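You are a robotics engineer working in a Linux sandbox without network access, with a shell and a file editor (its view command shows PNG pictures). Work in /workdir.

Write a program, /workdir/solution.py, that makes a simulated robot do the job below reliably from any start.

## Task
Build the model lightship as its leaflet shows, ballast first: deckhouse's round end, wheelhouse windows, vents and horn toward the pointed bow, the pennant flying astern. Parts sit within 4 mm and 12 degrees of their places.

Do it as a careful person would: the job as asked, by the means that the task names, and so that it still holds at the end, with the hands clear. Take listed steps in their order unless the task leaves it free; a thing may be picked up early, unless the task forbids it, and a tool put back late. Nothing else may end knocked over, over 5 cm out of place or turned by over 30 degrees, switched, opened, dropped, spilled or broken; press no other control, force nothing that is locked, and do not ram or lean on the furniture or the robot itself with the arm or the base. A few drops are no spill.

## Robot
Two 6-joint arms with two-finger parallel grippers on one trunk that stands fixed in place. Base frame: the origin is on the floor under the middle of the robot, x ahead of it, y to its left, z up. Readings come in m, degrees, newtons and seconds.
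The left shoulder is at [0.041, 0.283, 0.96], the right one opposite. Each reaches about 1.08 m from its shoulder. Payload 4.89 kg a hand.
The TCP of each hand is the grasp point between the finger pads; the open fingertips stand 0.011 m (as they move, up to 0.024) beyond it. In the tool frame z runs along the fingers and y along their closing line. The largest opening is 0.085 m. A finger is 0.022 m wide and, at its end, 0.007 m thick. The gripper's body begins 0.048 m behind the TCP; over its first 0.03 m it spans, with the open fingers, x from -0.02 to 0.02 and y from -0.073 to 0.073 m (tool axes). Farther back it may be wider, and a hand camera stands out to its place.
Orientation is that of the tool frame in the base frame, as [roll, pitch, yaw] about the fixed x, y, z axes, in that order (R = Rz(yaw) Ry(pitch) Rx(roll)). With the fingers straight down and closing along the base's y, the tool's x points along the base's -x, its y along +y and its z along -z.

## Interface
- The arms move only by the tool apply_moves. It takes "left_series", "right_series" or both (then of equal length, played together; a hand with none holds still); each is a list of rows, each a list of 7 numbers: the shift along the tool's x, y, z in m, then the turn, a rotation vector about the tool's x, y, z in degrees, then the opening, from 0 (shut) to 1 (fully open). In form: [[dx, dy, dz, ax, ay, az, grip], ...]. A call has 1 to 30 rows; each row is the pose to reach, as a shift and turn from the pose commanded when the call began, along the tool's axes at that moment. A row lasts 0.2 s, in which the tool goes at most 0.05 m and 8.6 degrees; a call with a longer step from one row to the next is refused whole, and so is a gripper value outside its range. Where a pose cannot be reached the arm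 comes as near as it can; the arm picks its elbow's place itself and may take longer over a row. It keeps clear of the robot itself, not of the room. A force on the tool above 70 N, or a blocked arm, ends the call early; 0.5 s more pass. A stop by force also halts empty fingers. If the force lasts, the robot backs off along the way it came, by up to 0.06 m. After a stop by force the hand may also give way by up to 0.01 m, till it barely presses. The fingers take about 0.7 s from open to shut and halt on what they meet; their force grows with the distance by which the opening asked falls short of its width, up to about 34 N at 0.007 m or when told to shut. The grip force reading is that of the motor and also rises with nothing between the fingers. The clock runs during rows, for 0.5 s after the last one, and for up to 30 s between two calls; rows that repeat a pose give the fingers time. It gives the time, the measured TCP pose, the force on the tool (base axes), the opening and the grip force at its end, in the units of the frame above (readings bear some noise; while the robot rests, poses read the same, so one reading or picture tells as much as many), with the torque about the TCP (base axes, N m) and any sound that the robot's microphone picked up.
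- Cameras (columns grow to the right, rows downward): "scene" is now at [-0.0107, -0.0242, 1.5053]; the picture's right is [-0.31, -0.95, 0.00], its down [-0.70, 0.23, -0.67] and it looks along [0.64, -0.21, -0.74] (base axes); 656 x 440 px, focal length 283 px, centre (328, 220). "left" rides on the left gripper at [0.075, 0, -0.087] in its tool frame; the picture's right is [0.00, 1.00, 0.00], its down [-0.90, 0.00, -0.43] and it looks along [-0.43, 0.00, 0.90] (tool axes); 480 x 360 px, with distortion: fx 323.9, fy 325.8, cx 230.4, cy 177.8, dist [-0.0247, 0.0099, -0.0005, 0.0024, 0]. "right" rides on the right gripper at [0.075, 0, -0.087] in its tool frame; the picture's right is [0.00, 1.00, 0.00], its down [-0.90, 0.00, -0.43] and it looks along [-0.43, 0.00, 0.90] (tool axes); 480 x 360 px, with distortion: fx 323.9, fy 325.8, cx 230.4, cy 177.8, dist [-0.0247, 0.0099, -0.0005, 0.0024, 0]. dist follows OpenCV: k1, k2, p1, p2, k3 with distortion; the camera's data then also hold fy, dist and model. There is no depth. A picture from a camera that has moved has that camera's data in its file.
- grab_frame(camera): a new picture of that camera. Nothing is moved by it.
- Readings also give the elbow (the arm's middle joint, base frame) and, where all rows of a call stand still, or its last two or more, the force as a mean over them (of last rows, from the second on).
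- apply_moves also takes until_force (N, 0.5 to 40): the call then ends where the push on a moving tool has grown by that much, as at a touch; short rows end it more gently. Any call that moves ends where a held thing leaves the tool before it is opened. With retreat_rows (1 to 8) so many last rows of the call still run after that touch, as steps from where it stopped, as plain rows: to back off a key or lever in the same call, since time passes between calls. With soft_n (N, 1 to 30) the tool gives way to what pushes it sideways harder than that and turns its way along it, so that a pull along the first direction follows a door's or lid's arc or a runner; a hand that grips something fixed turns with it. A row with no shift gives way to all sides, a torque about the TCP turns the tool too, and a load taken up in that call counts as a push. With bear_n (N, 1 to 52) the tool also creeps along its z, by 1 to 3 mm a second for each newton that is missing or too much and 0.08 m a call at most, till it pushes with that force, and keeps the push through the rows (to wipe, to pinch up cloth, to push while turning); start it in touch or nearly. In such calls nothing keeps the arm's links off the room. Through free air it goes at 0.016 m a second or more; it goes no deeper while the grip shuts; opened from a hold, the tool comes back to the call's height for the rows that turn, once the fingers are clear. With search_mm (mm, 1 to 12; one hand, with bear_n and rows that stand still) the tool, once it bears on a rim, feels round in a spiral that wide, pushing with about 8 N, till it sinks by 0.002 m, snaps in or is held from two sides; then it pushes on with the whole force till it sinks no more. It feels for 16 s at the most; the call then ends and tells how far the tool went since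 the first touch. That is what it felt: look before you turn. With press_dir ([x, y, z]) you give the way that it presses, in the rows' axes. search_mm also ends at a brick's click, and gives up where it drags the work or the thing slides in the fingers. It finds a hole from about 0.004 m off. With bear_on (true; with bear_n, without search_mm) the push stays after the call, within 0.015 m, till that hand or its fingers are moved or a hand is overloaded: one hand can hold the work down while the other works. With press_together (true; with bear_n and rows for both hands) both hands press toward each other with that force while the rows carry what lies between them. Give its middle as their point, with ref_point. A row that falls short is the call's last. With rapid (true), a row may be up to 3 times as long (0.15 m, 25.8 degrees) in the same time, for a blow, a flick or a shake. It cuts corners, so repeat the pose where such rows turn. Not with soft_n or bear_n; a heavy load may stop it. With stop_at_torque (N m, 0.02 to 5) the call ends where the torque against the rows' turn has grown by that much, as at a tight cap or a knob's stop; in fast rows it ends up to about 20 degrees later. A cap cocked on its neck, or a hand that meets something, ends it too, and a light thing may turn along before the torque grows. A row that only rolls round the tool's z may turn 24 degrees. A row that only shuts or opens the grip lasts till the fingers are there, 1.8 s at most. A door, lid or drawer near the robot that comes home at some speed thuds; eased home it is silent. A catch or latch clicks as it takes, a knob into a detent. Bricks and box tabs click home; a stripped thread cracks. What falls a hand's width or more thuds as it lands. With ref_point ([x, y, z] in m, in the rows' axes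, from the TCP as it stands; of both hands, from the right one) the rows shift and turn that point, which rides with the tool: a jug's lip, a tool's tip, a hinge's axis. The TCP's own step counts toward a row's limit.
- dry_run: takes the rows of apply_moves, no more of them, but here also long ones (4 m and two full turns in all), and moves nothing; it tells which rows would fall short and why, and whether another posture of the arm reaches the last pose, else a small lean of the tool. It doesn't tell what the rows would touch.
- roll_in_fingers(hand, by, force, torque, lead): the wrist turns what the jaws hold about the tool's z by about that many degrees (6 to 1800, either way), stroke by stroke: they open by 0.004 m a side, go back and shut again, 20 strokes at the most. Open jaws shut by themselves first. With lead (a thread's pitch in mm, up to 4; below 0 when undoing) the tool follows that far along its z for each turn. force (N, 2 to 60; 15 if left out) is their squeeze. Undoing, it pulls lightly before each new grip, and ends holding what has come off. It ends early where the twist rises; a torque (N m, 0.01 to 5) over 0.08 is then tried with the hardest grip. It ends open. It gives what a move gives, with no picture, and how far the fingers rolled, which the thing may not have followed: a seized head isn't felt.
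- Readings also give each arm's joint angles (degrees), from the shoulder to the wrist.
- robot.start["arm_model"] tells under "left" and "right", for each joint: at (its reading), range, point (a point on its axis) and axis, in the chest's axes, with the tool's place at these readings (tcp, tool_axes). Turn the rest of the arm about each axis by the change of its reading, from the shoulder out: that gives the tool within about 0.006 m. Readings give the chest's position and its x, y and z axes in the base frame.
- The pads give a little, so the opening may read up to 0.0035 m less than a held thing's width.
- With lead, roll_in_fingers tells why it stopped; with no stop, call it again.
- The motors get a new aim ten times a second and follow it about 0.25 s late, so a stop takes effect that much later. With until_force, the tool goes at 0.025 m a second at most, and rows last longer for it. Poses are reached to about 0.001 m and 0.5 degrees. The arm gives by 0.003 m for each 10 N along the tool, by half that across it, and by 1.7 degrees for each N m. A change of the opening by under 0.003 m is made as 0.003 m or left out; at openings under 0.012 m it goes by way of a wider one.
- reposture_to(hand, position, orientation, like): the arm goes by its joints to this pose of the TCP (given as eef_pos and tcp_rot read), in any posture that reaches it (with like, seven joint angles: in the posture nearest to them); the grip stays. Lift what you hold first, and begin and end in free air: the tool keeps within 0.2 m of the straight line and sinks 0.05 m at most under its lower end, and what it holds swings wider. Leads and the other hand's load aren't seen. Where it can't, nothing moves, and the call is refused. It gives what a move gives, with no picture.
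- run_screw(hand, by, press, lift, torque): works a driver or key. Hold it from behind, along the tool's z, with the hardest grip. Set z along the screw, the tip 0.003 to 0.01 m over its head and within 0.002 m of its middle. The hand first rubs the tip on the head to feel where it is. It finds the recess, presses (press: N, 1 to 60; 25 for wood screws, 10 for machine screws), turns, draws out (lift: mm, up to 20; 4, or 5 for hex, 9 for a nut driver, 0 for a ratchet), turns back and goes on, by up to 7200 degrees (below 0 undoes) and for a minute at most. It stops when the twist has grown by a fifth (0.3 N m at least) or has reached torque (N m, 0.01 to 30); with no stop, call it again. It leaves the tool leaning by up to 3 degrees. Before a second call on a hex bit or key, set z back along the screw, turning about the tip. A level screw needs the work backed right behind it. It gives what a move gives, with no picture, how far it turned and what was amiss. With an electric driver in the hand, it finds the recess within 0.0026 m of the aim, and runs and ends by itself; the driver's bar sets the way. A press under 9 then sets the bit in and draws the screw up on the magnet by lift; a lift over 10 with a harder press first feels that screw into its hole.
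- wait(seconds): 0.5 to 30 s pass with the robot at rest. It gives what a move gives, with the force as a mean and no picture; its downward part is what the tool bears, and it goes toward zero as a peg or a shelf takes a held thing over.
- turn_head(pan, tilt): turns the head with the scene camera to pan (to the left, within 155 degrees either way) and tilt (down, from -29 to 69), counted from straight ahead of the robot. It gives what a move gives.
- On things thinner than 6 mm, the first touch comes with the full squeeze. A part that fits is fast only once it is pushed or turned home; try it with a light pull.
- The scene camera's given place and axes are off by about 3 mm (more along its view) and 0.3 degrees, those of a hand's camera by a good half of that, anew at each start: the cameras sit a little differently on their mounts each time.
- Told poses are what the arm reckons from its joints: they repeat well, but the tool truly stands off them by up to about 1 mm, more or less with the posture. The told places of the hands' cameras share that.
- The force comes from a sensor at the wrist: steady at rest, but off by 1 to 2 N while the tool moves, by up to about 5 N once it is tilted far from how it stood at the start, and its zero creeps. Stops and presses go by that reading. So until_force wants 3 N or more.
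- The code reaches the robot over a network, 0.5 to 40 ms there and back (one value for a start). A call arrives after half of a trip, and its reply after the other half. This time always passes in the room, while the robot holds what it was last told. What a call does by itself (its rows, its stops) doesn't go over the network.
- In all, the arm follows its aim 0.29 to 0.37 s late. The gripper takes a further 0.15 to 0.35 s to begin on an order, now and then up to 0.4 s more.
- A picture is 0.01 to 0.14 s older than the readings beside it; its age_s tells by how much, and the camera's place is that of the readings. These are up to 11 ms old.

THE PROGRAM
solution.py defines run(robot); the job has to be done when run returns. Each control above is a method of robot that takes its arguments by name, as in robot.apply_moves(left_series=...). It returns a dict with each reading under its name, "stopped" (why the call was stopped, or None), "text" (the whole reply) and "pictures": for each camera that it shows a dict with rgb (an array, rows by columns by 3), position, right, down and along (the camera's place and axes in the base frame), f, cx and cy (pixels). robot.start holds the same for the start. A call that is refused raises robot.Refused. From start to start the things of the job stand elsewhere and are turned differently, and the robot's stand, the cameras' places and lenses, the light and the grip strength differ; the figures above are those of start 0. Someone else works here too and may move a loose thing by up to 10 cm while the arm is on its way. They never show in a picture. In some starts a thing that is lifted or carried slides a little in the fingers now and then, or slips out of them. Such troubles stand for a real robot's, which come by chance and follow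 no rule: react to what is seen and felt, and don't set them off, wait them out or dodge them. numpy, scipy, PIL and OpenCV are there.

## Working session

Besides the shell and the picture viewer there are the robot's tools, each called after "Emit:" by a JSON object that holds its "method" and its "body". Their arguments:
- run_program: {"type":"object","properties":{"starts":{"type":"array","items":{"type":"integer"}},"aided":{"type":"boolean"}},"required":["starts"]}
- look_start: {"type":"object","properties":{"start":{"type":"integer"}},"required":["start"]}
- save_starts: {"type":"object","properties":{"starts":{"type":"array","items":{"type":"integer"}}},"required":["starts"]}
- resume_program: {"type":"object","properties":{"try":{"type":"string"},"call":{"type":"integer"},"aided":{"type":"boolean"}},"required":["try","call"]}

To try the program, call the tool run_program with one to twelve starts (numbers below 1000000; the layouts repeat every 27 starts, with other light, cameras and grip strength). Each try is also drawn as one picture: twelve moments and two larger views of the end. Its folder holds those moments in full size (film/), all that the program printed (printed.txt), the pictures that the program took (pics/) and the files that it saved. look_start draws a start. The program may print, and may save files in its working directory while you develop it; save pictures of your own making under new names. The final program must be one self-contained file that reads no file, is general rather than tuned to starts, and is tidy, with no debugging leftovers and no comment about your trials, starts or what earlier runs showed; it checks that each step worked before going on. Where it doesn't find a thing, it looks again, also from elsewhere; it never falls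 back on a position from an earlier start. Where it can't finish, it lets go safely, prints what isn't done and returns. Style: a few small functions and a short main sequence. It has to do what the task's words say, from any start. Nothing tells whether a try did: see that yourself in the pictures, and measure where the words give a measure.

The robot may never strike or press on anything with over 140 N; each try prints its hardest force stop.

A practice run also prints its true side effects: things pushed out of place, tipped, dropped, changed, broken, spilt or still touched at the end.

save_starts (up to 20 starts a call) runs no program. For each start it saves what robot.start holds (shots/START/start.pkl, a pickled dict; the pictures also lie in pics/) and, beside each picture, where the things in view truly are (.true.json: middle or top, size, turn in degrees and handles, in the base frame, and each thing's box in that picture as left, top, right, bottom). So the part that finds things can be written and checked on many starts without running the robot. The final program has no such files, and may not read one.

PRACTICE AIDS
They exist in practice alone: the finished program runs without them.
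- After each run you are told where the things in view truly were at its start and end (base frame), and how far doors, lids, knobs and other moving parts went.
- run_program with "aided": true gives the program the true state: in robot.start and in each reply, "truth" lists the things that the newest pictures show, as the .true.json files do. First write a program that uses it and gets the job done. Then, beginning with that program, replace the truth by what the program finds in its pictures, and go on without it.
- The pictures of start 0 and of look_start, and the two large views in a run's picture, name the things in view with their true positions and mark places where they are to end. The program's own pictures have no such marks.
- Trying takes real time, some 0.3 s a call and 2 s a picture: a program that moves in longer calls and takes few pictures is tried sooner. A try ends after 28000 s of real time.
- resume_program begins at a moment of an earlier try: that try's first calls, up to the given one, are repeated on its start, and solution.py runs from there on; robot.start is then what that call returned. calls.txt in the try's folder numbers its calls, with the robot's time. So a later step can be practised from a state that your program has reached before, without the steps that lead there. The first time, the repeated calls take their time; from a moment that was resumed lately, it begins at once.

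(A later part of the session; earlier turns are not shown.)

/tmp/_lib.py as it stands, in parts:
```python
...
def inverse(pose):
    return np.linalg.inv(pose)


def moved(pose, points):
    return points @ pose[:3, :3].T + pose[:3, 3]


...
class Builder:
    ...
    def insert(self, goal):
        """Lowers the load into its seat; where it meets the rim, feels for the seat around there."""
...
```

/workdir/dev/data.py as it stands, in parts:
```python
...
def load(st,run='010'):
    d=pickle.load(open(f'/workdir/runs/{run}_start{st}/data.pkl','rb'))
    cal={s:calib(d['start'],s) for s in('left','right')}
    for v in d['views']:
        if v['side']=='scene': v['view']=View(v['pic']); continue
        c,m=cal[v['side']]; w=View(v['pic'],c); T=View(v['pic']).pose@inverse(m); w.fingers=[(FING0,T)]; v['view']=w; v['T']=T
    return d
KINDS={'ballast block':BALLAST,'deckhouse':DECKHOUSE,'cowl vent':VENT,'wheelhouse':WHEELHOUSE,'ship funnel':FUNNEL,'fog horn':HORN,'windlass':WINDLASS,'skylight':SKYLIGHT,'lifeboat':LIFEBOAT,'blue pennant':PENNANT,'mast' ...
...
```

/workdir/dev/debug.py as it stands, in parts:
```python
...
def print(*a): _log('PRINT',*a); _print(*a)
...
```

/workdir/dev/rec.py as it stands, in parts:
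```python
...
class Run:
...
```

```bash
cd /workdir && cat src/k_job.py dev/debug.py
```

```text
# ---------------------------------------------------------------- the job

PROBES = [(0, 0), (0, 0), (1, 0), (-1, 0), (0, 1), (0, -1), (0, 0), (2, 0), (-2, 0), (1, 1), (-1, -1), (1, -1), (-1, 1)]


class Lost(Exception):
    """A part is nowhere to be seen."""


class Builder:
    """Looks for the parts, takes them and seats them, with one arm at a time."""

    def __init__(self, robot):
        self.robot, self.bench, self.arm = robot, Bench(), None
        self.arms = {arm.sign: arm for arm in (Arm(robot, 'left'), Arm(robot, 'right'))}

    def obstacles(self, *left_out):
        return Obstacles(self.bench.things(*left_out))

    def park(self, arm):
        if length(arm.pose[:3, 3] - arm.parking[:3, 3]) > 0.02:
            if self.bench.board is None:
                arm.go(straight(arm.pose, arm.parking))
            else:
                arm.travel(arm.parking, self.obstacles(), MAX_OPENING)

    def use(self, sign):
        """Makes way for one arm by parking the other."""
        self.park(self.arms[-sign])
        self.arm = self.arms[sign]
        return self.arm

    def arm_for(self, point):
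        """The arm on whose side a point lies; near the middle, the one that is at work."""
        return self.use(self.arm.sign if self.arm and abs(point[1]) < 0.08 else 1 if point[1] > 0 else -1)

    # ---- looking

    def look(self, target, distance, count, *left_out):
        """Views of a point, from as many different directions."""
        arm, obstacles, views = self.arm_for(target), self.obstacles(), []
        for _ in range(count):
            options = [(cost + sum(max(0, 42 - angle(moved(tool, arm.mount[:3, 3]) - target, view.eye - target)) / 8
                                   for view in views), tool)
                       for cost, tool in arm.viewpoints(target, distance, self.bench.things(*left_out), obstacles)]
            if options:
                arm.travel(min(options, key=lambda option: option[0])[1], obstacles, MAX_OPENING)
                views.append(arm.view())
        return views

    def locate_board(self):
        board, edges = find_board(View(self.robot.start['pictures']['scene']))
        for pan in (0, -15, 15):
            if edges < 0.65 or self.bench.board is not None and pan == 0:
                for arm in self.arms.values():
                    self.park(arm)
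                self.robot.turn_head(pan=pan, tilt=45)
                board, edges = find_board(View(self.robot.grab_frame(camera='scene')['pictures']['scene']))
        if edges < 0.55:
            raise Mishap('the hull is not to be seen')
        self.bench.move_board(board)

    def survey(self, closely=False):
        """Looks over the whole board with the hands' cameras."""
        bench, views = self.bench, []
        columns, rows = (8, (-0.19, -0.06, 0.1)) if closely else (6, (-0.15, 0.07))
        for column, x in enumerate(np.linspace(-0.39, 0.39, columns)):
            for y in rows[::(-1) ** column]:
                spot = moved(bench.board, np.array([x, y, 0.02]))
                views += [(view, self.arm) for view in self.look(spot, 0.24 if closely else 0.32, 1)]
        if bench.measure_board([view for view, _ in views], (15, 15, 15, 0.2, 0.2, 1), (8, 4, 2, 1, 0.5)) < 0.55:
            self.locate_board()
            raise Mishap('the board is not where it was thought to be')
        bench.update([arm.sight(view, bench) for view, arm in views])

    def inspect(self, part, target, distance):
        """Looks for a part at a point, from two sides."""
        views = self.look(target, distance, 2, part)
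        self.bench.measure_board(views, (1, 1, 1, 0.05, 0.05, 0.1), (2, 1, 0.5))
        sights = [self.arm.sight(view, self.bench) for view in views]
        self.bench.update(sights, part)
        return sights

    def find(self, part):
        """Gets a close look at the part, searching ever wider if it is lost; returns those sights."""
        searches = [self.survey, lambda: self.survey(closely=True)]
        if part.pose is not None or part.last_seen is not None:
            searches.insert(0, lambda: self.inspect(part, part.last_seen, 0.33))
        for _ in range(9):
            if part.pose is not None:
                centre = part.centre
                sights = self.inspect(part, centre, 0.19 + 0.6 * part.kind.shape.radius)
                if part.pose is not None and length(part.centre - centre) < 0.05:
                    return sights
            elif searches:
                searches.pop(0)()
        raise Lost

    # ---- taking

    def take(self, part, plan, sights):
        """Goes over the part, checks that it is still there, grasps it and lifts it."""
        arm, shape, grasp = self.use(plan.sign), part.kind.shape, plan.grasp
        _, _, backed_off = tool_way(part.kind, levelled(plan.source @ grasp.pose, grasp.width))
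        arm.travel(backed_off, self.obstacles(), grasp.width + 2 * PLAY)
        last = arm.sight(arm.view(), self.bench)
        views = [sight.view for sight in self.bench.sights_of(part, sights)] + 2 * [last.view]
        others = self.bench.things(part)[2:]
        last.expect(self.bench.placed(part))
        check = match(shape, plan.source, [last], others, (2, 2, 1, 2, 2, 4))
        if check.quality < 0.65 or length(moved(check.pose, shape.middle) - part.centre) > 3 * MM:
            raise Mishap('it has moved')
        pose, _ = fit(shape, check.pose, views, (2, 2, 2, 3, 3, 4), others, (1, 0.5, 0.3))
        tool, lifted, _ = tool_way(part.kind, levelled(pose @ grasp.pose, grasp.width))
        arm.slide(tool @ shift(z=-0.03))
        arm.go(straight(arm.pose, tool, 0.12) + [tool], until_force=10)
        off = moved(inverse(arm.pose), tool[:3, 3])
        arm.grip(0)
        if not -4 * MM < arm.width - grasp.width < 3 * MM:
            distrust(part.kind, grasp)
            raise Mishap(f'the fingers shut to {arm.width / MM:.0f} mm, not on it')
        part.last_seen, part.pose, part.held = part.centre, None, True
        arm.load = Load(part.kind, shift(off[0], 0, off[2]) @ inverse(grasp.pose), grasp, tool @ inverse(grasp.pose))
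        arm.slide(lifted, 0.3)

    # ---- placing

    def view_load(self):
        """A view of the load and of what lies beyond it, with the tool's pose."""
        view = self.arm.view()
        if not self.arm.holds():
            raise Mishap('it has slipped out')
        return view, self.arm.pose

    def measure_host(self, host, views):
        """Measures anew the part or board that is to take the load; returns how far it was off."""
        if host is None:
            before = self.bench.board
            self.bench.measure_board(views, (2, 2, 0.7, 0.1, 0.1, 0.3), (2, 1, 0.5, 0.3))
            return self.bench.board @ inverse(before)
        before = host.pose
        pose, edges = fit(host.kind.shape, before, views, (1.5, 1.5, 0.4, 0.5, 0.5, 1), self.bench.things(host)[2:])
        if edges < 0.45:
            raise Mishap(f'the {host.kind.name} is not where it was')
        host.pose = pose
        return pose @ inverse(before)

    def aim(self, goal, host):
        """Hovers over the goal and measures both the load and its seat; returns the true goal."""
        arm, load, obstacles = self.arm, self.arm.load, self.obstacles()
        _, hover, _ = tool_way(load.kind, goal @ inverse(load.pose))
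        back = unit(hover[:3, 0] * (-1, -1, 0))
        asides = [shift(*(0.035 * way + 0.01 * UP)) @ hover for way in (back, np.cross(back, UP), np.cross(UP, back), -back)]
        views = []
        for tool in [pose for pose in asides if arm.reaches(pose) and arm.gap(pose, obstacles) > 0.008][:1] + [hover]:
            if views:
                arm.slide(tool)
            else:
                arm.travel(tool, obstacles)
            views.append(self.view_load())
        load.measure([view.within(tool) for view, tool in views + views[-1:]])
        for view, tool in views:
            view.fingers.append((load.kind.shape, tool @ load.pose))
        return self.measure_host(host, [view for view, _ in views]) @ goal

    def lower(self, goal):
        """Lowers the load toward its goal until it bears; returns by how much it stays above it."""
        arm, depth = self.arm, self.arm.load.kind.depth * MM
        tool = goal @ inverse(arm.load.pose)
        above, below = shift(z=depth + 6 * MM) @ tool, shift(z=-6 * MM) @ tool
        if not arm.reaches(tool) or arm.gap(above, self.obstacles()) < 0.5 * MM:
            raise Mishap('it sits in the fingers so that it cannot be placed')
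        arm.go(straight(arm.pose, above, 0.4) + 2 * [above])
        arm.follow(straight(arm.pose, below, 0.05), until_force=7)
        if 2 * MM < arm.pose[2, 3] - tool[2, 3] < depth - MM:
            arm.follow(straight(arm.pose, below, 0.05), until_force=14)
        return arm.pose[2, 3] - tool[2, 3]

    def insert(self, goal):
        """Lowers the load into its seat; where it meets the rim, feels for the seat around there."""
        arm, load, highest = self.arm, self.arm.load, 0
        ahead = unit(arm.pose[:3, 0] * (1, 1, 0))
        for forth, aside in PROBES:
            left = self.lower(shift(*(1.7 * MM * (forth * ahead + aside * np.cross(UP, ahead)))) @ goal)
            highest = max(highest, left)
            if left < max(3.5 * MM, highest - 0.75 * load.kind.depth * MM):
                return
            arm.slide(shift(z=load.kind.depth * MM + HOVER - left) @ arm.pose, 0.3)
            view, tool = self.view_load()
            load.measure(2 * [view.within(tool)])
        distrust(load.kind, load.grasp)
        raise Mishap('it does not go into its seat')

    def let_go(self, part):
        arm, load = self.arm, self.arm.load
        part.pose, part.held, arm.load = arm.pose @ load.pose, False, None
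        arm.grip(load.grasp.width + 2 * PLAY)
        arm.slide(arm.pose @ shift(z=-BACK_OFF), 0.4)

    def check_seat(self, part, views):
        """Measures a part that should sit in its place, and notes whether it does."""
        goal, play = self.bench.goal(part), 0.3 if len(views) == 1 else 1
        pose, edges = fit(part.kind.shape, goal, views, (play, play, 3, 1, 1, 2), self.bench.things(part)[2:])
        part.pose, part.seated = pose, False
        return edges > 0.55 and self.bench.judge(part)

    def place(self, part, plan, final):
        goal = self.aim(plan.goal, part.host if final else None)
        part.offered = final
        self.insert(goal)
        self.let_go(part)
        if final and not self.check_seat(part, [self.arm.view()]):
            self.check_seat(part, self.look(part.centre, 0.2, 2, part))

    def put_back(self, part):
        """Lowers a part that can't be placed to where it was taken."""
        arm = self.arm
        arm.slide(shift(z=0.02) @ arm.pose, 0.3)
        arm.travel(tool_way(part.kind, arm.load.source @ inverse(arm.load.pose))[1], self.obstacles())
        self.lower(arm.load.source)
        self.let_go(part)

    def recover(self, part):
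        """Frees the hand after a mishap."""
        arm = self.arm
        arm.settle()
        if arm.holds():
            with suppress(Mishap, self.robot.Refused):
                self.put_back(part)
        if arm.holds():
            arm.follow(straight(arm.pose, shift(z=MAT_HEIGHT - arm.pose[2, 3]) @ arm.pose, 0.1), until_force=4)
        if part.held:
            part.last_seen, part.held, arm.load = arm.pose[:3, 3] * (1, 1, 0) + MAT_HEIGHT * UP, False, None
        arm.grip(max(arm.opening, arm.width + 2 * PLAY))
        arm.follow(straight(arm.pose, shift(z=0.04) @ arm.pose, 0.4))

    def advance(self, part):
        """Finds the part and moves it once: to its place, or to where it can be taken better."""
        sights = self.find(part)
        if not self.bench.judge(part):
            plan, final = plan_step(self.bench, part)
            if plan is None:
                raise Mishap('there is no way to grasp it')
            self.take(part, plan, sights)
            self.place(part, plan, final)

    def seat(self, part):
        """Brings one part to its place, trying anew after a mishap; tells whether it got there."""
        self.bench.prefer_forward(part)
        for _ in range(12):
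            try:
                if not part.seated:
                    self.advance(part)
            except Lost:
                print(f'{part.kind.name}: it is not to be found')
                break
            except (Mishap, self.robot.Refused) as mishap:
                print(f'{part.kind.name}: {mishap}')
                self.recover(part)
        return part.seated


def run(robot):
    builder = Builder(robot)
    builder.locate_board()
    builder.survey()
    for part in builder.bench.parts:
        if not builder.seat(part):
            break
    for arm in builder.arms.values():
        builder.park(arm)
    left = [part.kind.name for part in builder.bench.parts if not part.seated]
    print(f'Not in place: {", ".join(left)}.' if left else 'The lightship is built.')


# ======== debugging wrappers
import time as _time, pickle as _pickle
_T0=_time.time(); _STATE={'clock':0,'calls':0}
np.set_printoptions(precision=1,suppress=True,linewidth=200)
_print=print
def _log(*a):
    with open('log.txt','a') as f: _print(f"[{_STATE['calls']} {_STATE['clock']:.0f} {_time.time()-_T0:.0f} v{len(_REC)-1}]",*a,file=f)
def print(*a): _log('PRINT',*a); _print(*a)
def _d(a,b,frame=None):
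    D=inverse(a)@b; return f"{D[:3,3]*1000}mm {np.degrees(rotation_vector(D))}d"
class _Robot:
    def __init__(s,r): s.r=r; s.start=r.start; s.Refused=r.Refused
    def __getattr__(s,n):
        def call(**k):
            out=getattr(s.r,n)(**k); _STATE['calls']+=1; _STATE['clock']=out.get('clock',_STATE['clock']); _STATE['last']=out
            if 'truth' in out: _STATE['truth']=out['truth']
            if n=='apply_moves' and out['stopped'] and not ('as was asked' in out['stopped'] and k.get('until_force')==7):
                side='left' if 'left_series' in k else 'right'
                _log('   stop:',out['stopped'],out[side+'_force'],'|',out['text'].split('\n')[0][:330] if 'bear_n' in k else '')
            return out
        return call
def _wrap(cls,name,after=None,before=None):
    old=getattr(cls,name)
    def new(self,*a,**k):
        pre=before(self,*a,**k) if before else None
        out=old(self,*a,**k)
        if after: after(self,out,pre,*a,**k)
        return out
    setattr(cls,name,new)
def _search(s,m,pre,part,*a):
    if m or _time.time()-pre>3: _log('   search',part.kind.name,m and f'q{m.quality:.2f} c{m.colours:.1f} e{m.edges:.2f} at {moved(inverse(s.board)@m.pose,part.kind.shape.middle)*1000} tilt {angle(m.pose[:3,2],UP):.0f}')
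_wrap(Bench,'search',_search,lambda *a:_time.time())
_wrap(Bench,'measure_board',lambda s,e,pre,*a:_log(f'   board e{e:.2f}',_d(pre,s.board)),lambda s,*a:s.board)
_wrap(Bench,'update',lambda s,o,pre,*a:any(p.pose is None for p in s.loose()) and _log('   lost:',[p.kind.name for p in s.loose() if p.pose is None]))
_plan_step=plan_step
def plan_step(bench,part):
    t=_time.time(); pl,fin=_plan_step(bench,part)
    if pl: _log(f"PLAN {part.kind.name} {'LR'[pl.sign<0]} cost {pl.cost:.1f} (grasp {pl.grasp.cost:.1f} w{pl.grasp.width*1000:.0f}) lean {angle((pl.source@pl.grasp.pose)[:3,2],-UP):.0f},{angle((pl.goal@pl.grasp.pose)[:3,2],-UP):.0f} tilt {angle(part.pose[:3,2],UP):.0f} from {moved(inverse(bench.board),part.centre)*1000}",'' if fin else f'STOP at {moved(inverse(bench.board),pl.goal[:3,3])*1000} tilt {angle(pl.goal[:3,2],UP):.0f}',f'{_time.time()-t:.0f}s')
    else: _pickle.dump((bench.board,[(p.pose,p.seated) for p in bench.parts],bench.parts.index(part)),open(f"noplan{_STATE['calls']}.pkl",'wb'))
    return pl,fin
_match=match
def match(shape,pose,sights,others,slack,*a):
    m=_match(shape,pose,sights,others,slack,*a)
    if slack==(2,2,1,2,2,4): _log(f'   pregrasp q{m.quality:.2f} e{m.edges:.2f}',_d(pose,m.pose))
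    return m
_wrap(Builder,'take',lambda s,o,pre,part,plan,si:_STATE.update(nominal=s.arm.load.pose) or _log(f'   taken w{s.arm.width*1000:.1f}'))
def _lm(s,o,pre,v):
    sh=s.kind.shape; _log('   load mid',(moved(s.pose,sh.middle)-moved(pre,sh.middle))*1000,'rot',np.degrees(rotation_vector(s.pose@inverse(pre))),f"e{_STATE['e'][-8]:.2f}/{max(_STATE['e'][-7:]):.2f}")
_wrap(Load,'measure',_lm,lambda s,v:s.pose)
_fit=fit
def fit(*a,**k):
    p,e=_fit(*a,**k); _STATE['e']=_STATE.get('e',[])[-10:]+[e]; return p,e
_wrap(Builder,'measure_host',lambda s,o,pre,h,v:h and _log(f"   host e{_STATE['e'][-1]:.2f}",_d(pre,h.pose)),lambda s,h,v:h and h.pose)
_wrap(Builder,'lower',lambda s,o,pre,goal:_log('   lower' if abs(o)<.0035 else '   MISS',_d(goal,s.arm.pose@s.arm.load.pose)))
_wrap(Bench,'judge',lambda s,o,pre,part:part.offered and _log('   seated' if o else '   NOT SEATED',part.kind.name,_d(s.goal(part),pre),f"e{_STATE['e'][-1]:.2f}"),lambda s,part:part.pose)
_wrap(Builder,'check_seat',lambda s,o,pre,part,v:o or _log('   CHECK FAILED',len(v),f"e{_STATE['e'][-1]:.2f}"))
def _route(s,o,pre,goal,ob,h):
    _STATE['lack']=min(_STATE['lack'],o[0]) if h>MAT_HEIGHT+.1 else o[0]
    if h>MAT_HEIGHT+.3 and _STATE['lack']>0: _log(f"   LACK {_STATE['lack']*1000:.1f}")
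_wrap(Arm,'route',_route)
_REC=[]
def _builder(s,o,pre,*a): _STATE['b']=s
_wrap(Builder,'__init__',_builder)
def _view(s,v,pre):
    import sys
    b=_STATE['b'].bench; f=sys._getframe(2); names=[]
    while f and len(names)<4: names.append(f.f_code.co_name); f=f.f_back
    _REC.append(dict(call=_STATE['calls'],side=s.side,tool=s.pose,width=s.width,corr=s.correction,tag=[n for n in names if n!='new'],board=b.board,parts=[(p.pose,p.seated,p.held) for p in b.parts],load=s.load and s.load.pose,truth=_STATE.get('truth'),nominal=_STATE.get('nominal')))
    _pickle.dump(_REC,open('rec.pkl','wb'))
_wrap(Arm,'view',_view)
def _rec(s,part):
    _STATE['n']=_STATE.get('n',0)+1; _log('MISHAP',part.kind.name)
    if _STATE['n']>_MAX: raise SystemError('too many mishaps')
_wrap(Builder,'recover',None,_rec)
_MAX=7
_run=run
def run(robot):
    try: _run(_Robot(robot))
    except SystemError as e: print(e)
```

```bash
cd /workdir && cat dev/odd.sh dev/log.sh dev/rec.py dev/moves.py dev/pics.py dev/lib.py dev/plantest.py; dev/odd.sh 139 140 117 125 130 134 | cut -c1-220
```

```text
#!/bin/bash
# only what is out of the ordinary, with the plan that it belongs to
for n in "$@"; do d=$(ls -d /workdir/runs/*start$n | tail -1); echo "== $n"
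/workdir/dev/log.sh $(basename $d) 150 | awk '/PLAN/{plan=$0} /MISS|PRINT|NOT SEATED|CHECK|LACK|lost|stop:/{if(plan){print plan; plan=""} print}'; done
#!/bin/bash
# compact log
sed -e 's/stopped in row \([0-9]*\) (\(left\|right\) hand): /r\1 /' -e 's/the force on the tool changed by as much as was asked; the commanded pose now lies on the row.s line, as far along as the tool got/force/' -e 's/  */ /g' -e 's/\[ /[/g' /workdir/runs/$1/log.txt | cut -c1-${2:-200}
import sys,os,json; sys.path.insert(0,'/workdir/dev')
from data import *
from PIL import Image
NAMES={v:k for k,v in KINDS.items()}
class Run:
    def __init__(s,name):
        s.d=glob.glob(f'/workdir/runs/*{name}')[-1] if '_' in str(name) else sorted(glob.glob(f'/workdir/runs/*start{name}'))[-1]
        s.rec=pickle.load(open(s.d+'/rec.pkl','rb'))
        fs=sorted((int(os.path.basename(f).split('_')[0]),f) for f in glob.glob(s.d+'/pics/*.png') if 'scene' not in f)
        s.files=[f for n,f in fs if n>0]
        assert len(s.files)>=len(s.rec),(len(s.files),len(s.rec))
    def pic(s,k):
        p=json.load(open(s.files[k][:-4]+'.json')); p['rgb']=np.array(Image.open(s.files[k]).convert('RGB')); return p
    def view(s,k):
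        r=s.rec[k]; return View(s.pic(k),r['corr'],[(finger_shape(round(r['width'],3)),r['tool'])])
    def bench(s,k):
        r=s.rec[k]; B=Bench(); B.board=r['board']
        for p,(pose,seated,held) in zip(B.parts,r['parts']): p.pose,p.seated,p.held=pose,seated,held
        return B
    def held(s,k):
        return next((STEPS[i][0] for i,p in enumerate(s.rec[k]['parts']) if p[2]),None)
    def truth(s,k,kind,near):
        ts=[t for t in s.rec[k]['truth'] or [] if t['name']==NAMES[kind]]
        return min(ts,key=lambda t:length(np.array(t['centre'])-near),default=None)
def takes(R):
    """(kind, pose on the ground, indices of views before the grasp, indices of first in-hand views)"""
    for k,r in enumerate(R.rec[:-2]):
        if 'take' in r['tag'][:2] and R.rec[k+1]['load'] is not None:
            i=next(i for i,p in enumerate(R.rec[k+1]['parts']) if p[2])
            yield STEPS[i][0],r['parts'][i][0],[k-2,k-1,k],[j for j in (k+1,k+2) if R.rec[j]['load'] is not None],i
def stub(R,k):
    r=R.rec[k]; a=Arm.__new__(Arm); a.side=r['side']; a.sign=1 if a.side=='left' else -1; a.pose=r['tool']; a.width=a.opening=r['width']
    a.load=None if r['load'] is None else (R.held(k).shape,r['load']); a.mount=inverse(r['tool'])@R.view(k).pose; return a
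import sys; sys.path.insert(0,'/workdir/dev')
from rec import *
# parts that moved while not being the one worked on
for name in sys.argv[1:]:
    R=Run(name); last={}; worked={}
    for k,r in enumerate(R.rec):
        h=R.held(k)
        if h: worked[NAMES[h]]=k
        for t in [dict({'tilt':0},**u) for u in r['truth'] or []]:
            c=np.array(t['centre']); L=last.setdefault(t['name'],[])
            if h and NAMES[h]==t['name'] and length(c-r['tool'][:3,3])<.09 and c[2]>.77: continue
            if len(L)<(2 if t['name'] in('cowl vent','mast','masthead lantern') else 1) and not any(length(c-o[0])<.002 for o in L): L.append([c,t['tilt'],k]); continue
            o=min(L,key=lambda o:length(c-o[0])+(o[2]==k)+any(u['centre']!=t['centre'] and u['name']==t['name'] and length(np.array(u['centre'])-o[0])<.002 for u in r['truth']))
            if (length(c-o[0])>.0022 or abs(t['tilt']-o[1])>3) and worked.get(t['name'],-9)<o[2]: print(name,t['name'],f'v{o[2]}-v{k} calls {R.rec[o[2]]["call"]}-{r["call"]}',((c-o[0])*1000).round(),o[1],t['tilt'])
            o[:]=c,t['tilt'],k
import sys,glob,cv2,numpy as np,os
# pics.py RUN first last  -> /tmp/m.png
run,a,b=sys.argv[1],int(sys.argv[2]),int(sys.argv[3]); cols=int(sys.argv[4]) if len(sys.argv)>4 else 3
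d=glob.glob(f'/workdir/runs/{run}*')[0]
fs=sorted((int(os.path.basename(f).split('_')[0]),f) for f in glob.glob(d+'/pics/*.png'))
ims=[]
for n,f in fs:
    if a<=n<=b:
        im=cv2.resize(cv2.imread(f),(480,360)); im=(255*(im/255)**.8).astype('u1'); cv2.putText(im,os.path.basename(f),(3,14),0,.5,(0,255,255),1); ims.append(im)
print(len(ims))
while len(ims)%cols: ims.append(ims[0]*0)
cv2.imwrite('/tmp/m.png',np.vstack([np.hstack(ims[i:i+cols]) for i in range(0,len(ims),cols)]))
import glob
_src=''.join(open(f).read() for f in sorted(glob.glob('/workdir/src/*.py')))
open('/tmp/_lib.py','w').write(_src)
exec(compile(_src,'/tmp/_lib.py','exec'))
np.set_printoptions(precision=2,suppress=True,linewidth=160)
def overlay(view,items,S=320,r=None,at=None,flip=False,text=''):
    shape,pose=items[0]
    c=moved(pose,shape.middle) if at is None else at
    uv=view.project(c); r=r or shape.radius*1.15*view.focal/view.local(c)[2]; k=S/2/r
    s=-1 if flip else 1
    M=np.array([[s*k,0,S/2-s*k*uv[0]],[0,s*k,S/2-s*k*uv[1]]])
    im=cv2.warpAffine(np.clip(255*(view.image[...,::-1]/255)**0.75,0,255).astype('u1'),M,(S,S),flags=cv2.INTER_CUBIC)
    for (shape,pose),col in zip(items,[(0,255,0),(255,0,255),(255,255,0)]+[(0,255,255)]*30):
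        p,t,w=shape.outline(moved(inverse(pose),view.eye)); P=moved(pose,p)
        if not len(P): continue
        ok=view.shows(P)
        for q,ww in zip(view.project(P)[ok]@M[:,:2].T+M[:,2],w[ok]):
            x,y=int(round(q[0])),int(round(q[1]))
            if 0<=x<S-1 and 0<=y<S-1: im[y:y+1+(S>300),x:x+1+(S>300)]=col
    cv2.putText(im,text,(3,12),0,0.42,(0,255,255),1)
    return im
def sheet(ims,cols=6,path='/tmp/m.png'):
    S=ims[0].shape[0]; M=np.zeros((S*((len(ims)+cols-1)//cols),S*cols,3),np.uint8)
    for k,i in enumerate(ims): M[k//cols*S:k//cols*S+S,k%cols*S:k%cols*S+S]=i
    cv2.imwrite(path,M)
def tcp_of(r,side):
    return shift(*r[side+'_eef_pos'])@turn('xyz',r[side+'_tcp_rot'])
def fit_params(make,params,obs,sigma,rounds=5,slack=(3,3,3,5,5,5),spreads=(1,0.7,0.5,0.4,0.3,0.3,0.3,0.3),spacing=1.5,prior=None):
    """obs: list of [pose,views,others,slack]; joint GN over params with poses eliminated"""
    names=list(params); p=np.array([params[n] for n in names],float); p0=p.copy()
    for it in range(rounds):
        sp=spreads[it]*MM
        shape=Shape(make(**dict(zip(names,p))),spacing)
        alts=[]
        for k in range(len(p)):
            q=p.copy(); q[k]+=0.05; alts.append(make(**dict(zip(names,q))))
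        base=make(**dict(zip(names,p))); V=np.vstack([s[1] for s in base])*MM; dV=np.array([(np.vstack([s[1] for s in a])*MM-V)/0.05 for a in alts])
        # displacement field of edge samples via segment end points
        segs=[];off=0
        for s in base:
            h=ConvexHull(s[1]*MM)
            for f,c in np.ndindex(h.neighbors.shape):
                nn=h.equations[[f,h.neighbors[f,c]],:3]
                if f<h.neighbors[f,c] and nn[0]@nn[1]<0.9999:
                    i,j=np.delete(h.simplices[f],c); cnt=int(np.ceil(length(h.points[j]-h.points[i])/(spacing*MM)))
                    segs+=[(off+i,off+j,(a+.5)/cnt) for a in range(cnt)]
            off+=len(s[1])
        segs=np.array(segs); I=segs[:,0].astype(int);J=segs[:,1].astype(int);A=segs[:,2:]
        dE=dV[:,I]*(1-A)+dV[:,J]*A
        from scipy.spatial import cKDTree
        tree=cKDTree(shape.edge)
        N=np.eye(len(p))/sigma**2; g=(p0-p)/sigma**2; sc=[]
        for o in obs:
            if len(o)<5: o.append(o[0].copy())
            o[0],s_=fit(shape,o[0],o[1],o[3],o[2],spreads=(sp/MM*2,sp/MM)); sc.append(s_)
            n=np.zeros((6+len(p),)*2); b=np.zeros(6+len(p)); piv=moved(o[0],shape.middle)
            st=(np.array(o[3])*np.repeat([MM,np.pi/180],3))**-2.0
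            n[:6,:6]+=np.diag(st); b[:6]-=st*np.append(piv-moved(o[4],shape.middle),rotation_vector(o[0]@inverse(o[4])))
            for v in o[1]:
                e=Edges(v,shape,o[0],2.5*sp,o[2])
                if not len(e.points): continue
                gaps,bk=e.match(o[0],sp); r=e.rates(o[0],piv); idx=tree.query(e.points)[1]
                Jp=np.einsum('kij,ij->ik',dE[:,idx]@o[0][:3,:3].T,r[:,:3]); Jf=np.hstack([r,Jp]); w=Jf.T*e.weights*bk
                n+=w@Jf; b+=w@gaps
            K=n[6:,:6]@np.linalg.inv(n[:6,:6]); N+=n[6:,6:]-K@n[:6,6:]; g+=b[6:]-K@b[:6]
        p=p+np.linalg.solve(N,g)
    return dict(zip(names,p.round(2).tolist())),np.sqrt(np.diag(np.linalg.inv(N))),np.array(sc)
import sys,time; sys.path.insert(0,'/workdir/dev')
from data import *
L=pickle.load(open('/workdir/dev/layouts.pkl','rb'))
def true_pose(B,t,rng):
    k=KINDS[t['name']]; c=np.array(t['centre'])
    if t['tilt']==0: return truth_poses(t)[0]
    if t['tilt']<25:
        ps=truth_poses(t); ob=Obstacles(B.fixtures())
        return max(ps,key=lambda p:ob.gap(moved(p,k.shape.skin),.01))
    rs=[r for r in k.rests if abs(angle(r[2,:3],UP)-t['tilt'])<9] or k.rests[1:2]
    r=min(rs,key=lambda r:abs(moved(r,k.shape.middle)[2]-moved(r,k.shape.corners)[:,2].min()+B.board[2,3]-c[2])+rng.random()*1e-4)
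    R=turn('z',t['yaw']-heading(r[:3,0]))@r
    if abs(r[2,0])>.9: R=turn('z',rng.random()*360)@r
    return standing(k.shape,R,np.array([*c[:2],B.board[2,3]]))
def bench(s):
    H,T=L[s]; B=Bench(); B.board=H; rng=np.random.default_rng(s)
    T=sorted([t for t in T if t['name'] in KINDS],key=lambda t:-moved(inverse(H),np.array(t['centre']))[0])
    for t in T:
        p=next(p for p in B.parts if p.kind is KINDS[t['name']] and p.pose is None); p.pose=true_pose(B,t,rng)
    Hs,GT=pickle.load(open('/workdir/dev/gt.pkl','rb'))
    for n,q in GT.get(s,[]):
        p=min((p for p in B.parts if p.kind is KINDS[n]),key=lambda p:length(p.pose[:3,3]-q[:3,3]))
        if q[2,2]<.9 and p.kind is not BALLAST: p.pose=H@inverse(Hs[s])@q
    return B
if __name__=='__main__':
  for s in map(int,sys.argv[1:]):
    B=bench(s); out=[]; t=time.time()
    for p in B.parts:
        g=B.goal(p)
        for hop in range(4 if p.pose is not None else 0):
            t0=time.time(); pl,fin=plan_step(B,p)
            ly='_' if p.pose[2,2]<.9 else ''
            if not pl: out.append(f'{p.kind.name[-4:]}{ly} NONE'); break
            if pl.cost>3.7 or not fin or hop: out.append(f"{p.kind.name[-4:]}{ly} {'LR'[pl.sign<0]}{pl.cost:.1f}/{angle((pl.source@pl.grasp.pose)[:3,2],-UP):.0f},{angle((pl.goal@pl.grasp.pose)[:3,2],-UP):.0f}"+('' if fin else f' [{time.time()-t0:.0f}s]->{(moved(inverse(B.board),pl.goal[:3,3])*1000).round().astype(int).tolist()}'))
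            if fin: break
            p.pose=pl.goal
        p.pose=g; p.seated=True
    print(s,f'{time.time()-t:.0f}s',' | '.join(out),flush=True)
== 139
[150 283 437 v35] PLAN cowl vent L cost 1.8 (grasp 0.8 w18) lean 14,15 tilt 1 from [-300.7 -120.4 32.7] 0s
[167 313 481 v38] stop: r8 force [-0.1, 0.3, 0.5] | 
[167 313 481 v38] MISS [0.3 0.7 10. ]mm [0.4 0. 0. ]d
[173 322 505 v39] stop: r7 force [0.0, -1.0, 1.9] | 
[173 322 505 v39] MISS [0.4 0.3 10. ]mm [-0.1 -0.3 -0.1]d
[178 328 520 v40] MISS [0.4 0.8 10.8]mm [0.1 -0.1 0.2]d
[184 336 539 v41] stop: r6 force [-0.4, 0.0, 1.1] | 
[184 336 539 v41] MISS [0.7 0.1 9.5]mm [0.1 -0.3 0.1]d
[190 345 558 v42] stop: r7 force [0.0, -0.4, 0.1] | 
[190 345 558 v42] MISS [0.3 0.4 9.9]mm [0.4 0. 0.1]d
[232 410 669 v52] PLAN lifeboat R cost 4.5 (grasp 1.2 w21) lean 31,30 tilt 1 from [-54.9 -173.1 15.6] 2s
[240 426 693 v53] stop: r4 the held thing left the tool; the commanded pose is now the measured one [-0.5, -0.2, -0.5] | 
[240 426 693 v53] PRINT lifeboat: the right arm stopped short: r4 the held thing left the tool; the commanded pose is now the measured one
[255 445 724 v57] PRINT lifeboat: there is no way to grasp it
[264 463 747 v59] PRINT lifeboat: there is no way to grasp it
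[273 481 770 v61] PRINT lifeboat: there is no way to grasp it
[282 498 797 v63] PRINT lifeboat: there is no way to grasp it
[291 515 818 v65] PRINT lifeboat: there is no way to grasp it
[300 532 847 v67] PRINT lifeboat: there is no way to grasp it
[309 550 869 v69] PRINT lifeboat: there is no way to grasp it
[309 550 869 v69] PRINT too many mishaps
== 140
[98 177 267 v25] PLAN cowl vent R cost 0.2 (grasp 0.0 w15) lean 0,0 tilt 0 from [-5.7 -194.4 24.6] 2s
[113 201 301 v28] MISS [-0.6 0.5 14.7]mm [0.2 0. 0.1]d
[118 207 311 v29] MISS [-0.6 -0.1 12.8]mm [-0.1 -0.2 -0. ]d
[124 216 333 v30] stop: r6 force [-0.6, -0.7, 1.8] | 
[317 558 861 v72] PLAN fog horn L cost 5.6 (grasp 2.0 w12) lean 43,0 tilt 43 from [-10.1 -175.2 10.6] 1s
[336 595 933 v75] stop: r6 force [0.7, 0.9, 1.5] | 
[346 608 958 v78] PLAN pennant L cost 2.8 (grasp 1.2 w12) lean 0,0 tilt 0 from [-305.2 -45.9 39.6] 0s
[354 622 983 v79] stop: r7 the held thing left the tool; the commanded pose is now the measured one [1.0, 0.2, 0.5] | 
[354 622 983 v79] PRINT pennant: the left arm stopped short: r7 the held thing left the tool; the commanded pose is now the measured one
[526 904 1486 v119] PLAN lantern L cost 0.1 (grasp 0.0 w24) lean 0,0 tilt 0 from [-361.6 151.3 18.4] 0s
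[546 936 1548 v123] PRINT The lightship is built.
== 117
[257 441 723 v60] PLAN fog horn R cost 5.3 (grasp 4.4 w18) lean 5,5 tilt 89 from [306. -203.3 4.8] STOP at [-14.5 -183.7 7.3] tilt 89 26s
[272 490 780 v63] MISS [-2. -4.6 -0.6]mm [-0.1 -0.1 -0.3]d
[500 889 1457 v112] PLAN lantern L cost 7.6 (grasp 2.6 w24) lean 27,60 tilt 87 from [-430.6 -217.3 6.2] 3s
[522 931 1546 v116] PRINT The lightship is built.
== 125
[75 135 224 v19] PLAN deckhouse R cost 0.4 (grasp 0.0 w50) lean 0,0 tilt 0 from [323. 86.9 15.2] 2s
[83 152 246 v20] stop: r5 the held thing left the tool; the commanded pose is now the measured one [-0.2, -0.8, -1.4] | 
[83 152 246 v20] PRINT deckhouse: the right arm stopped short: r5 the held thing left the tool; the commanded pose is now the measured one
[493 870 1464 v111] PLAN lantern R cost 2.0 (grasp 0.0 w24) lean 30,30 tilt 1 from [-239.1 -16.4 18.6] 3s
[502 892 1492 v112] LACK 1.7
[523 930 1564 v117] PLAN lantern L cost 0.2 (grasp 0.0 w24) lean 1,0 tilt 1 from [-295.7 138.7 18.5] 0s
[543 961 1639 v121] PRINT The lightship is built.
== 130
[39 51 112 v11] lost: ['pennant']
[46 89 149 v13] lost: ['pennant']
[46 89 150 v13] PLAN ballast R cost 2.4 (grasp 0.6 w26) lean 13,0 tilt 13 from [-263.9 -211.9 15. ] 1s
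[63 124 198 v16] MISS [-0.3 -0.5 20.2]mm [-0.2 0. -0. ]d
[68 130 216 v17] MISS [-0. -0.3 19.4]mm [-0.2 0.1 -0.1]d
[73 136 236 v18] MISS [1.1 -0.1 20.3]mm [0.2 -0.2 0.3]d
[78 142 249 v19] MISS [-1.2 -0.3 19.3]mm [-0.2 -0. -0.2]d
[83 149 261 v20] MISS [-0.7 -0.2 20.5]mm [0.2 0.2 -0.2]d
[98 170 305 v24] lost: ['pennant']
[98 170 306 v24] PLAN deckhouse R cost 0.4 (grasp 0.0 w50) lean 0,0 tilt 0 from [412.2 30.1 15.3] 2s
[123 215 377 v30] lost: ['pennant']
[208 375 623 v48] PLAN funnel L cost 5.7 (grasp 1.2 w22) lean 47,45 tilt 92 from [232.1 -189.5 11.4] 2s
[226 409 679 v51] MISS [-0.6 0.1 11.1]mm [-0.1 -0.2 -0.2]d
[269 478 830 v61] PLAN fog horn L cost 5.5 (grasp 4.4 w18) lean 5,5 tilt 89 from [137.9 -203.1 4.7] STOP at [-4.7 -183.3 7.3] tilt 89 34s
[286 538 904 v64] MISS [-1.8 5.5 0.3]mm [0.1 0.4 0.2]d
[295 551 935 v66] PLAN fog horn L cost 12.3 (grasp 4.4 w28) lean 15,75 tilt 88 from [-10.4 -176.1 7.1] 14s
[304 585 981 v67] stop: r5 the held thing left the tool; the commanded pose is now the measured one [0.1, -0.6, 0.1] | 
[304 585 981 v67] PRINT fog horn: the left arm stopped short: r5 the held thing left the tool; the commanded pose is now the measured one
[345 656 1104 v76] PLAN fog horn L cost 11.5 (grasp 3.6 w28) lean 25,60 tilt 85 from [-9.6 -175.6 7.6] STOP at [-300. -120. 20.] tilt 0 9s
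[372 713 1193 v81] lost: ['pennant']
[372 713 1193 v81] PLAN fog horn R cost 2.4 (grasp 1.4 w28) lean 17,15 tilt 3 from [-300.9 -125.7 28.6] 0s
[401 768 1282 v87] lost: ['pennant']
[438 815 1344 v99] lost: ['pennant']
[512 906 1474 v123] lost: ['pennant']
[512 906 1474 v123] PRINT pennant: it is not to be found
[513 921 1485 v123] PRINT Not in place: pennant, windlass, skylight, mast, mast, lantern, lantern.
== 134
[229 396 594 v55] PLAN fog horn R cost 0.8 (grasp 0.0 w12) lean 15,15 tilt 90 from [321.5 -219.6 8.2] STOP at [-12. -134.5 20.4] tilt 90 3s
[246 427 656 v58] stop: r6 force [-0.9, -0.4, 0.3] | 
[389 671 1092 v90] PLAN mast L cost 0.9 (grasp 0.0 w16) lean 16,15 tilt 1 from [-370.1 -120.3 69. ] 1s
[409 702 1168 v94] NOT SEATED mast [-0.7 -0.1 2.8]mm [0.1 0.3 -0. ]d e0.77
[409 702 1168 v94] CHECK FAILED 1 e0.77
[450 772 1297 v104] PLAN lantern R cost 0.2 (grasp 0.0 w24) lean 1,0 tilt 1 from [-219.9 -163.3 18.8] 0s
[470 804 1368 v108] PRINT The lightship is built.
```

```bash
cd /workdir && export OMP_NUM_THREADS=1 && cat dev/data.py && cat > /tmp/a.py <<'E'
import sys; sys.path.insert(0,'/workdir/dev')
from rec import *
R=Run(130)
for k,r in enumerate(R.rec):
    for t in r['truth'] or []:
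        if 'pennant' in t['name'] and k%1==0: print(k,r['tag'][:3],(moved(inverse(r['board']),np.array(t['centre']))*1000).round(),t.get('tilt'),t.get('yaw'),t.get('box'))
L=pickle.load(open('/workdir/dev/layouts.pkl','rb'))
P=[]
for s in range(27):
    H,T=L[s]
    for t in T:
        if t['name'] in KINDS:
            c=moved(inverse(H),np.array(t['centre']))*1000; P.append(c)
            if c[1]>95 and abs(c[0])<330 or c[1]>160: print(s,t['name'],c.round(),t['tilt'])
P=np.array(P); print(P.min(0),P.max(0))
E
python3 /tmp/a.py; ls runs/014_start130 runs/014_start130/film
```

```text
import pickle
from lib import *
def _pad(material,ys,s):
    o=[(a*10.93,-25.75) for a in(1,-1)]+[(a*(6.13+4.8*np.cos(t)),6.77+4.8*np.sin(t)) for a in(1,-1) for t in np.radians([0,30,60,90])]
    return material,np.array([(x,s*y,z) for x,z in o for y in ys])
PADS0=Shape([_pad(m,ys,s) for s in(1,-1) for m,ys in(('black',(42.54,44.06)),('other',(44.06,49.13)))])
FING0=Shape([box('black',12,(s*42,s*58),(-27,12.5)) for s in(1,-1)]+[box('black',(-14,14),(s*40,s*85),(-60,-20)) for s in(1,-1)],6)
def calib(start,side):
    v=View(start['pictures'][side]); T=tcp_of(start,side)
    p,s=max([fit(PADS0,T@shift(x*MM,0,z*MM),[v],(4,4,4,.2,.2,.2),spreads=(2,1,.4)) for x in(-1.5,1.5) for z in(-2,2)],key=lambda r:r[1])
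    return inverse(v.pose)@T@inverse(p)@v.pose, inverse(T)@v.pose
def load(st,run='010'):
    d=pickle.load(open(f'/workdir/runs/{run}_start{st}/data.pkl','rb'))
    cal={s:calib(d['start'],s) for s in('left','right')}
    for v in d['views']:
        if v['side']=='scene': v['view']=View(v['pic']); continue
        c,m=cal[v['side']]; w=View(v['pic'],c); T=View(v['pic']).pose@inverse(m); w.fingers=[(FING0,T)]; v['view']=w; v['T']=T
    return d
KINDS={'ballast block':BALLAST,'deckhouse':DECKHOUSE,'cowl vent':VENT,'wheelhouse':WHEELHOUSE,'ship funnel':FUNNEL,'fog horn':HORN,'windlass':WINDLASS,'skylight':SKYLIGHT,'lifeboat':LIFEBOAT,'blue pennant':PENNANT,'mast':MAST,'masthead lantern':LANTERN}
def truth_poses(t):
    k=KINDS[t['name']]; out=[]
    for a in ([0] if t['tilt']==0 else range(0,360,15)):
        for ya in ([0] if t['tilt']<60 else range(0,360,15)):
            R=turn('z',a)@turn('y',t['tilt'])@turn('z',-a+ya)
            if t['tilt']>=60 and abs(R[2,0])<.9:
                R=turn('z',t['yaw']-heading(R[:3,0]))@R
                if a: continue
            elif t['tilt']<60: R=turn('z',t['yaw']-heading(R[:3,0]))@R
            out.append(shift(*t['centre'])@R@shift(*-k.shape.middle))
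    return out
1 ['look', 'survey', 'run'] [-342.  138.   37.] 0 -156.0 None
2 ['look', 'survey', 'run'] [-342.  138.   37.] 0 -156.0 None
5 ['look', 'survey', 'run'] [-342.  138.   37.] 0 -156.0 None
6 ['look', 'survey', 'run'] [-342.  138.   37.] 0 -156.0 None
7 ['look', 'survey', 'run'] [-342.  138.   37.] 0 -156.0 None
8 ['look', 'survey', 'run'] [-342.  138.   37.] 0 -156.0 None
9 ['look', 'survey', 'run'] [-342.  138.   37.] 0 -156.0 None
10 ['look', 'survey', 'run'] [-342.  138.   37.] 0 -156.0 None
11 ['look', 'survey', 'run'] [-342.  138.   37.] 0 -156.0 None
43 ['take', 'advance', 'seat'] [-346.  140.   39.] 0 -156.0 None
44 ['view_load', 'aim', 'place'] [-346.  140.   39.] 0 -156.0 None
45 ['view_load', 'aim', 'place'] [-346.  140.   39.] 0 -156.0 None
46 ['place', 'advance', 'seat'] [-346.  140.   39.] 0 -156.0 None
81 ['look', 'inspect', 'find'] [-344.  141.   39.] 0 -156.0 None
82 ['take', 'advance', 'seat'] [-346.  141.   38.] 0 -156.0 None
83 ['view_load', 'aim', 'place'] [-346.  141.   38.] 0 -156.0 None
84 ['view_load', 'aim', 'place'] [-346.  141.   38.] 0 -156.0 None
85 ['place', 'advance', 'seat'] [-346.  141.   38.] 0 -156.0 None
86 ['look', 'inspect', '<lambda>'] [-346.  141.   38.] 0 -156.0 None
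89 ['look', 'survey', 'find'] [-346.  141.   38.] 0 -156.0 None
90 ['look', 'survey', 'find'] [-346.  141.   38.] 0 -156.0 None
101 ['look', 'survey', '<lambda>'] [-345.  141.   38.] 0 -156.0 None
102 ['look', 'survey', '<lambda>'] [-345.  141.   38.] 0 -156.0 None
103 ['look', 'survey', '<lambda>'] [-345.  141.   38.] 0 -156.0 None
104 ['look', 'survey', '<lambda>'] [-345.  141.   38.] 0 -156.0 None
107 ['look', 'survey', '<lambda>'] [-345.  141.   38.] 0 -156.0 None
108 ['look', 'survey', '<lambda>'] [-345.  141.   38.] 0 -156.0 None
0 masthead lantern [-282.  117.   18.] 0
1 skylight [-269.  136.   16.] 0
1 masthead lantern [-327.  151.   18.] 0
2 wheelhouse [289. 100.  24.] 0
2 masthead lantern [-266.  122.   18.] 0
3 masthead lantern [-286.   97.   18.] 0
5 ballast block [-267.  144.   16.] 0
7 masthead lantern [-241.  118.   18.] 0
8 ballast block [-302.  153.   16.] 0
8 wheelhouse [267. 133.  24.] 0
9 ballast block [-302.   98.   16.] 0
11 ballast block [-310.  131.   16.] 0
11 fog horn [288. 101.  10.] 43
12 cowl vent [-63.  99.  24.] 0
12 masthead lantern [-273.  139.   18.] 0
13 skylight [-276.  113.   16.] 0
14 deckhouse [295. 122.  15.] 0
16 skylight [-250.  110.   16.] 0
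16 fog horn [294. 112.  10.] 43
17 masthead lantern [-295.  139.   18.] 0
18 masthead lantern [-283.  135.   18.] 0
20 masthead lantern [-264.  105.   18.] 0
21 deckhouse [330.  99.  15.] 0
23 skylight [-295.  110.   16.] 0
23 ship funnel [273. 106.  36.] 0
24 masthead lantern [-328.   97.   18.] 0
25 fog horn [309. 109.  10.] 43
25 masthead lantern [-328.  124.   18.] 0
26 wheelhouse [323. 114.  24.] 0
[-430.42 -226.66    1.  ] [467.18 152.93  69.  ]
runs/014_start130:
calls.txt
film
film.png
log.txt
pics
printed.txt
rec.pkl
solution.py

runs/014_start130/film:
00_0s.png
01_30s.png
02_98s.png
03_125s.png
04_157s.png
05_206s.png
06_305s.png
07_380s.png
08_473s.png
09_604s.png
10_827s.png
11_921s.png
```

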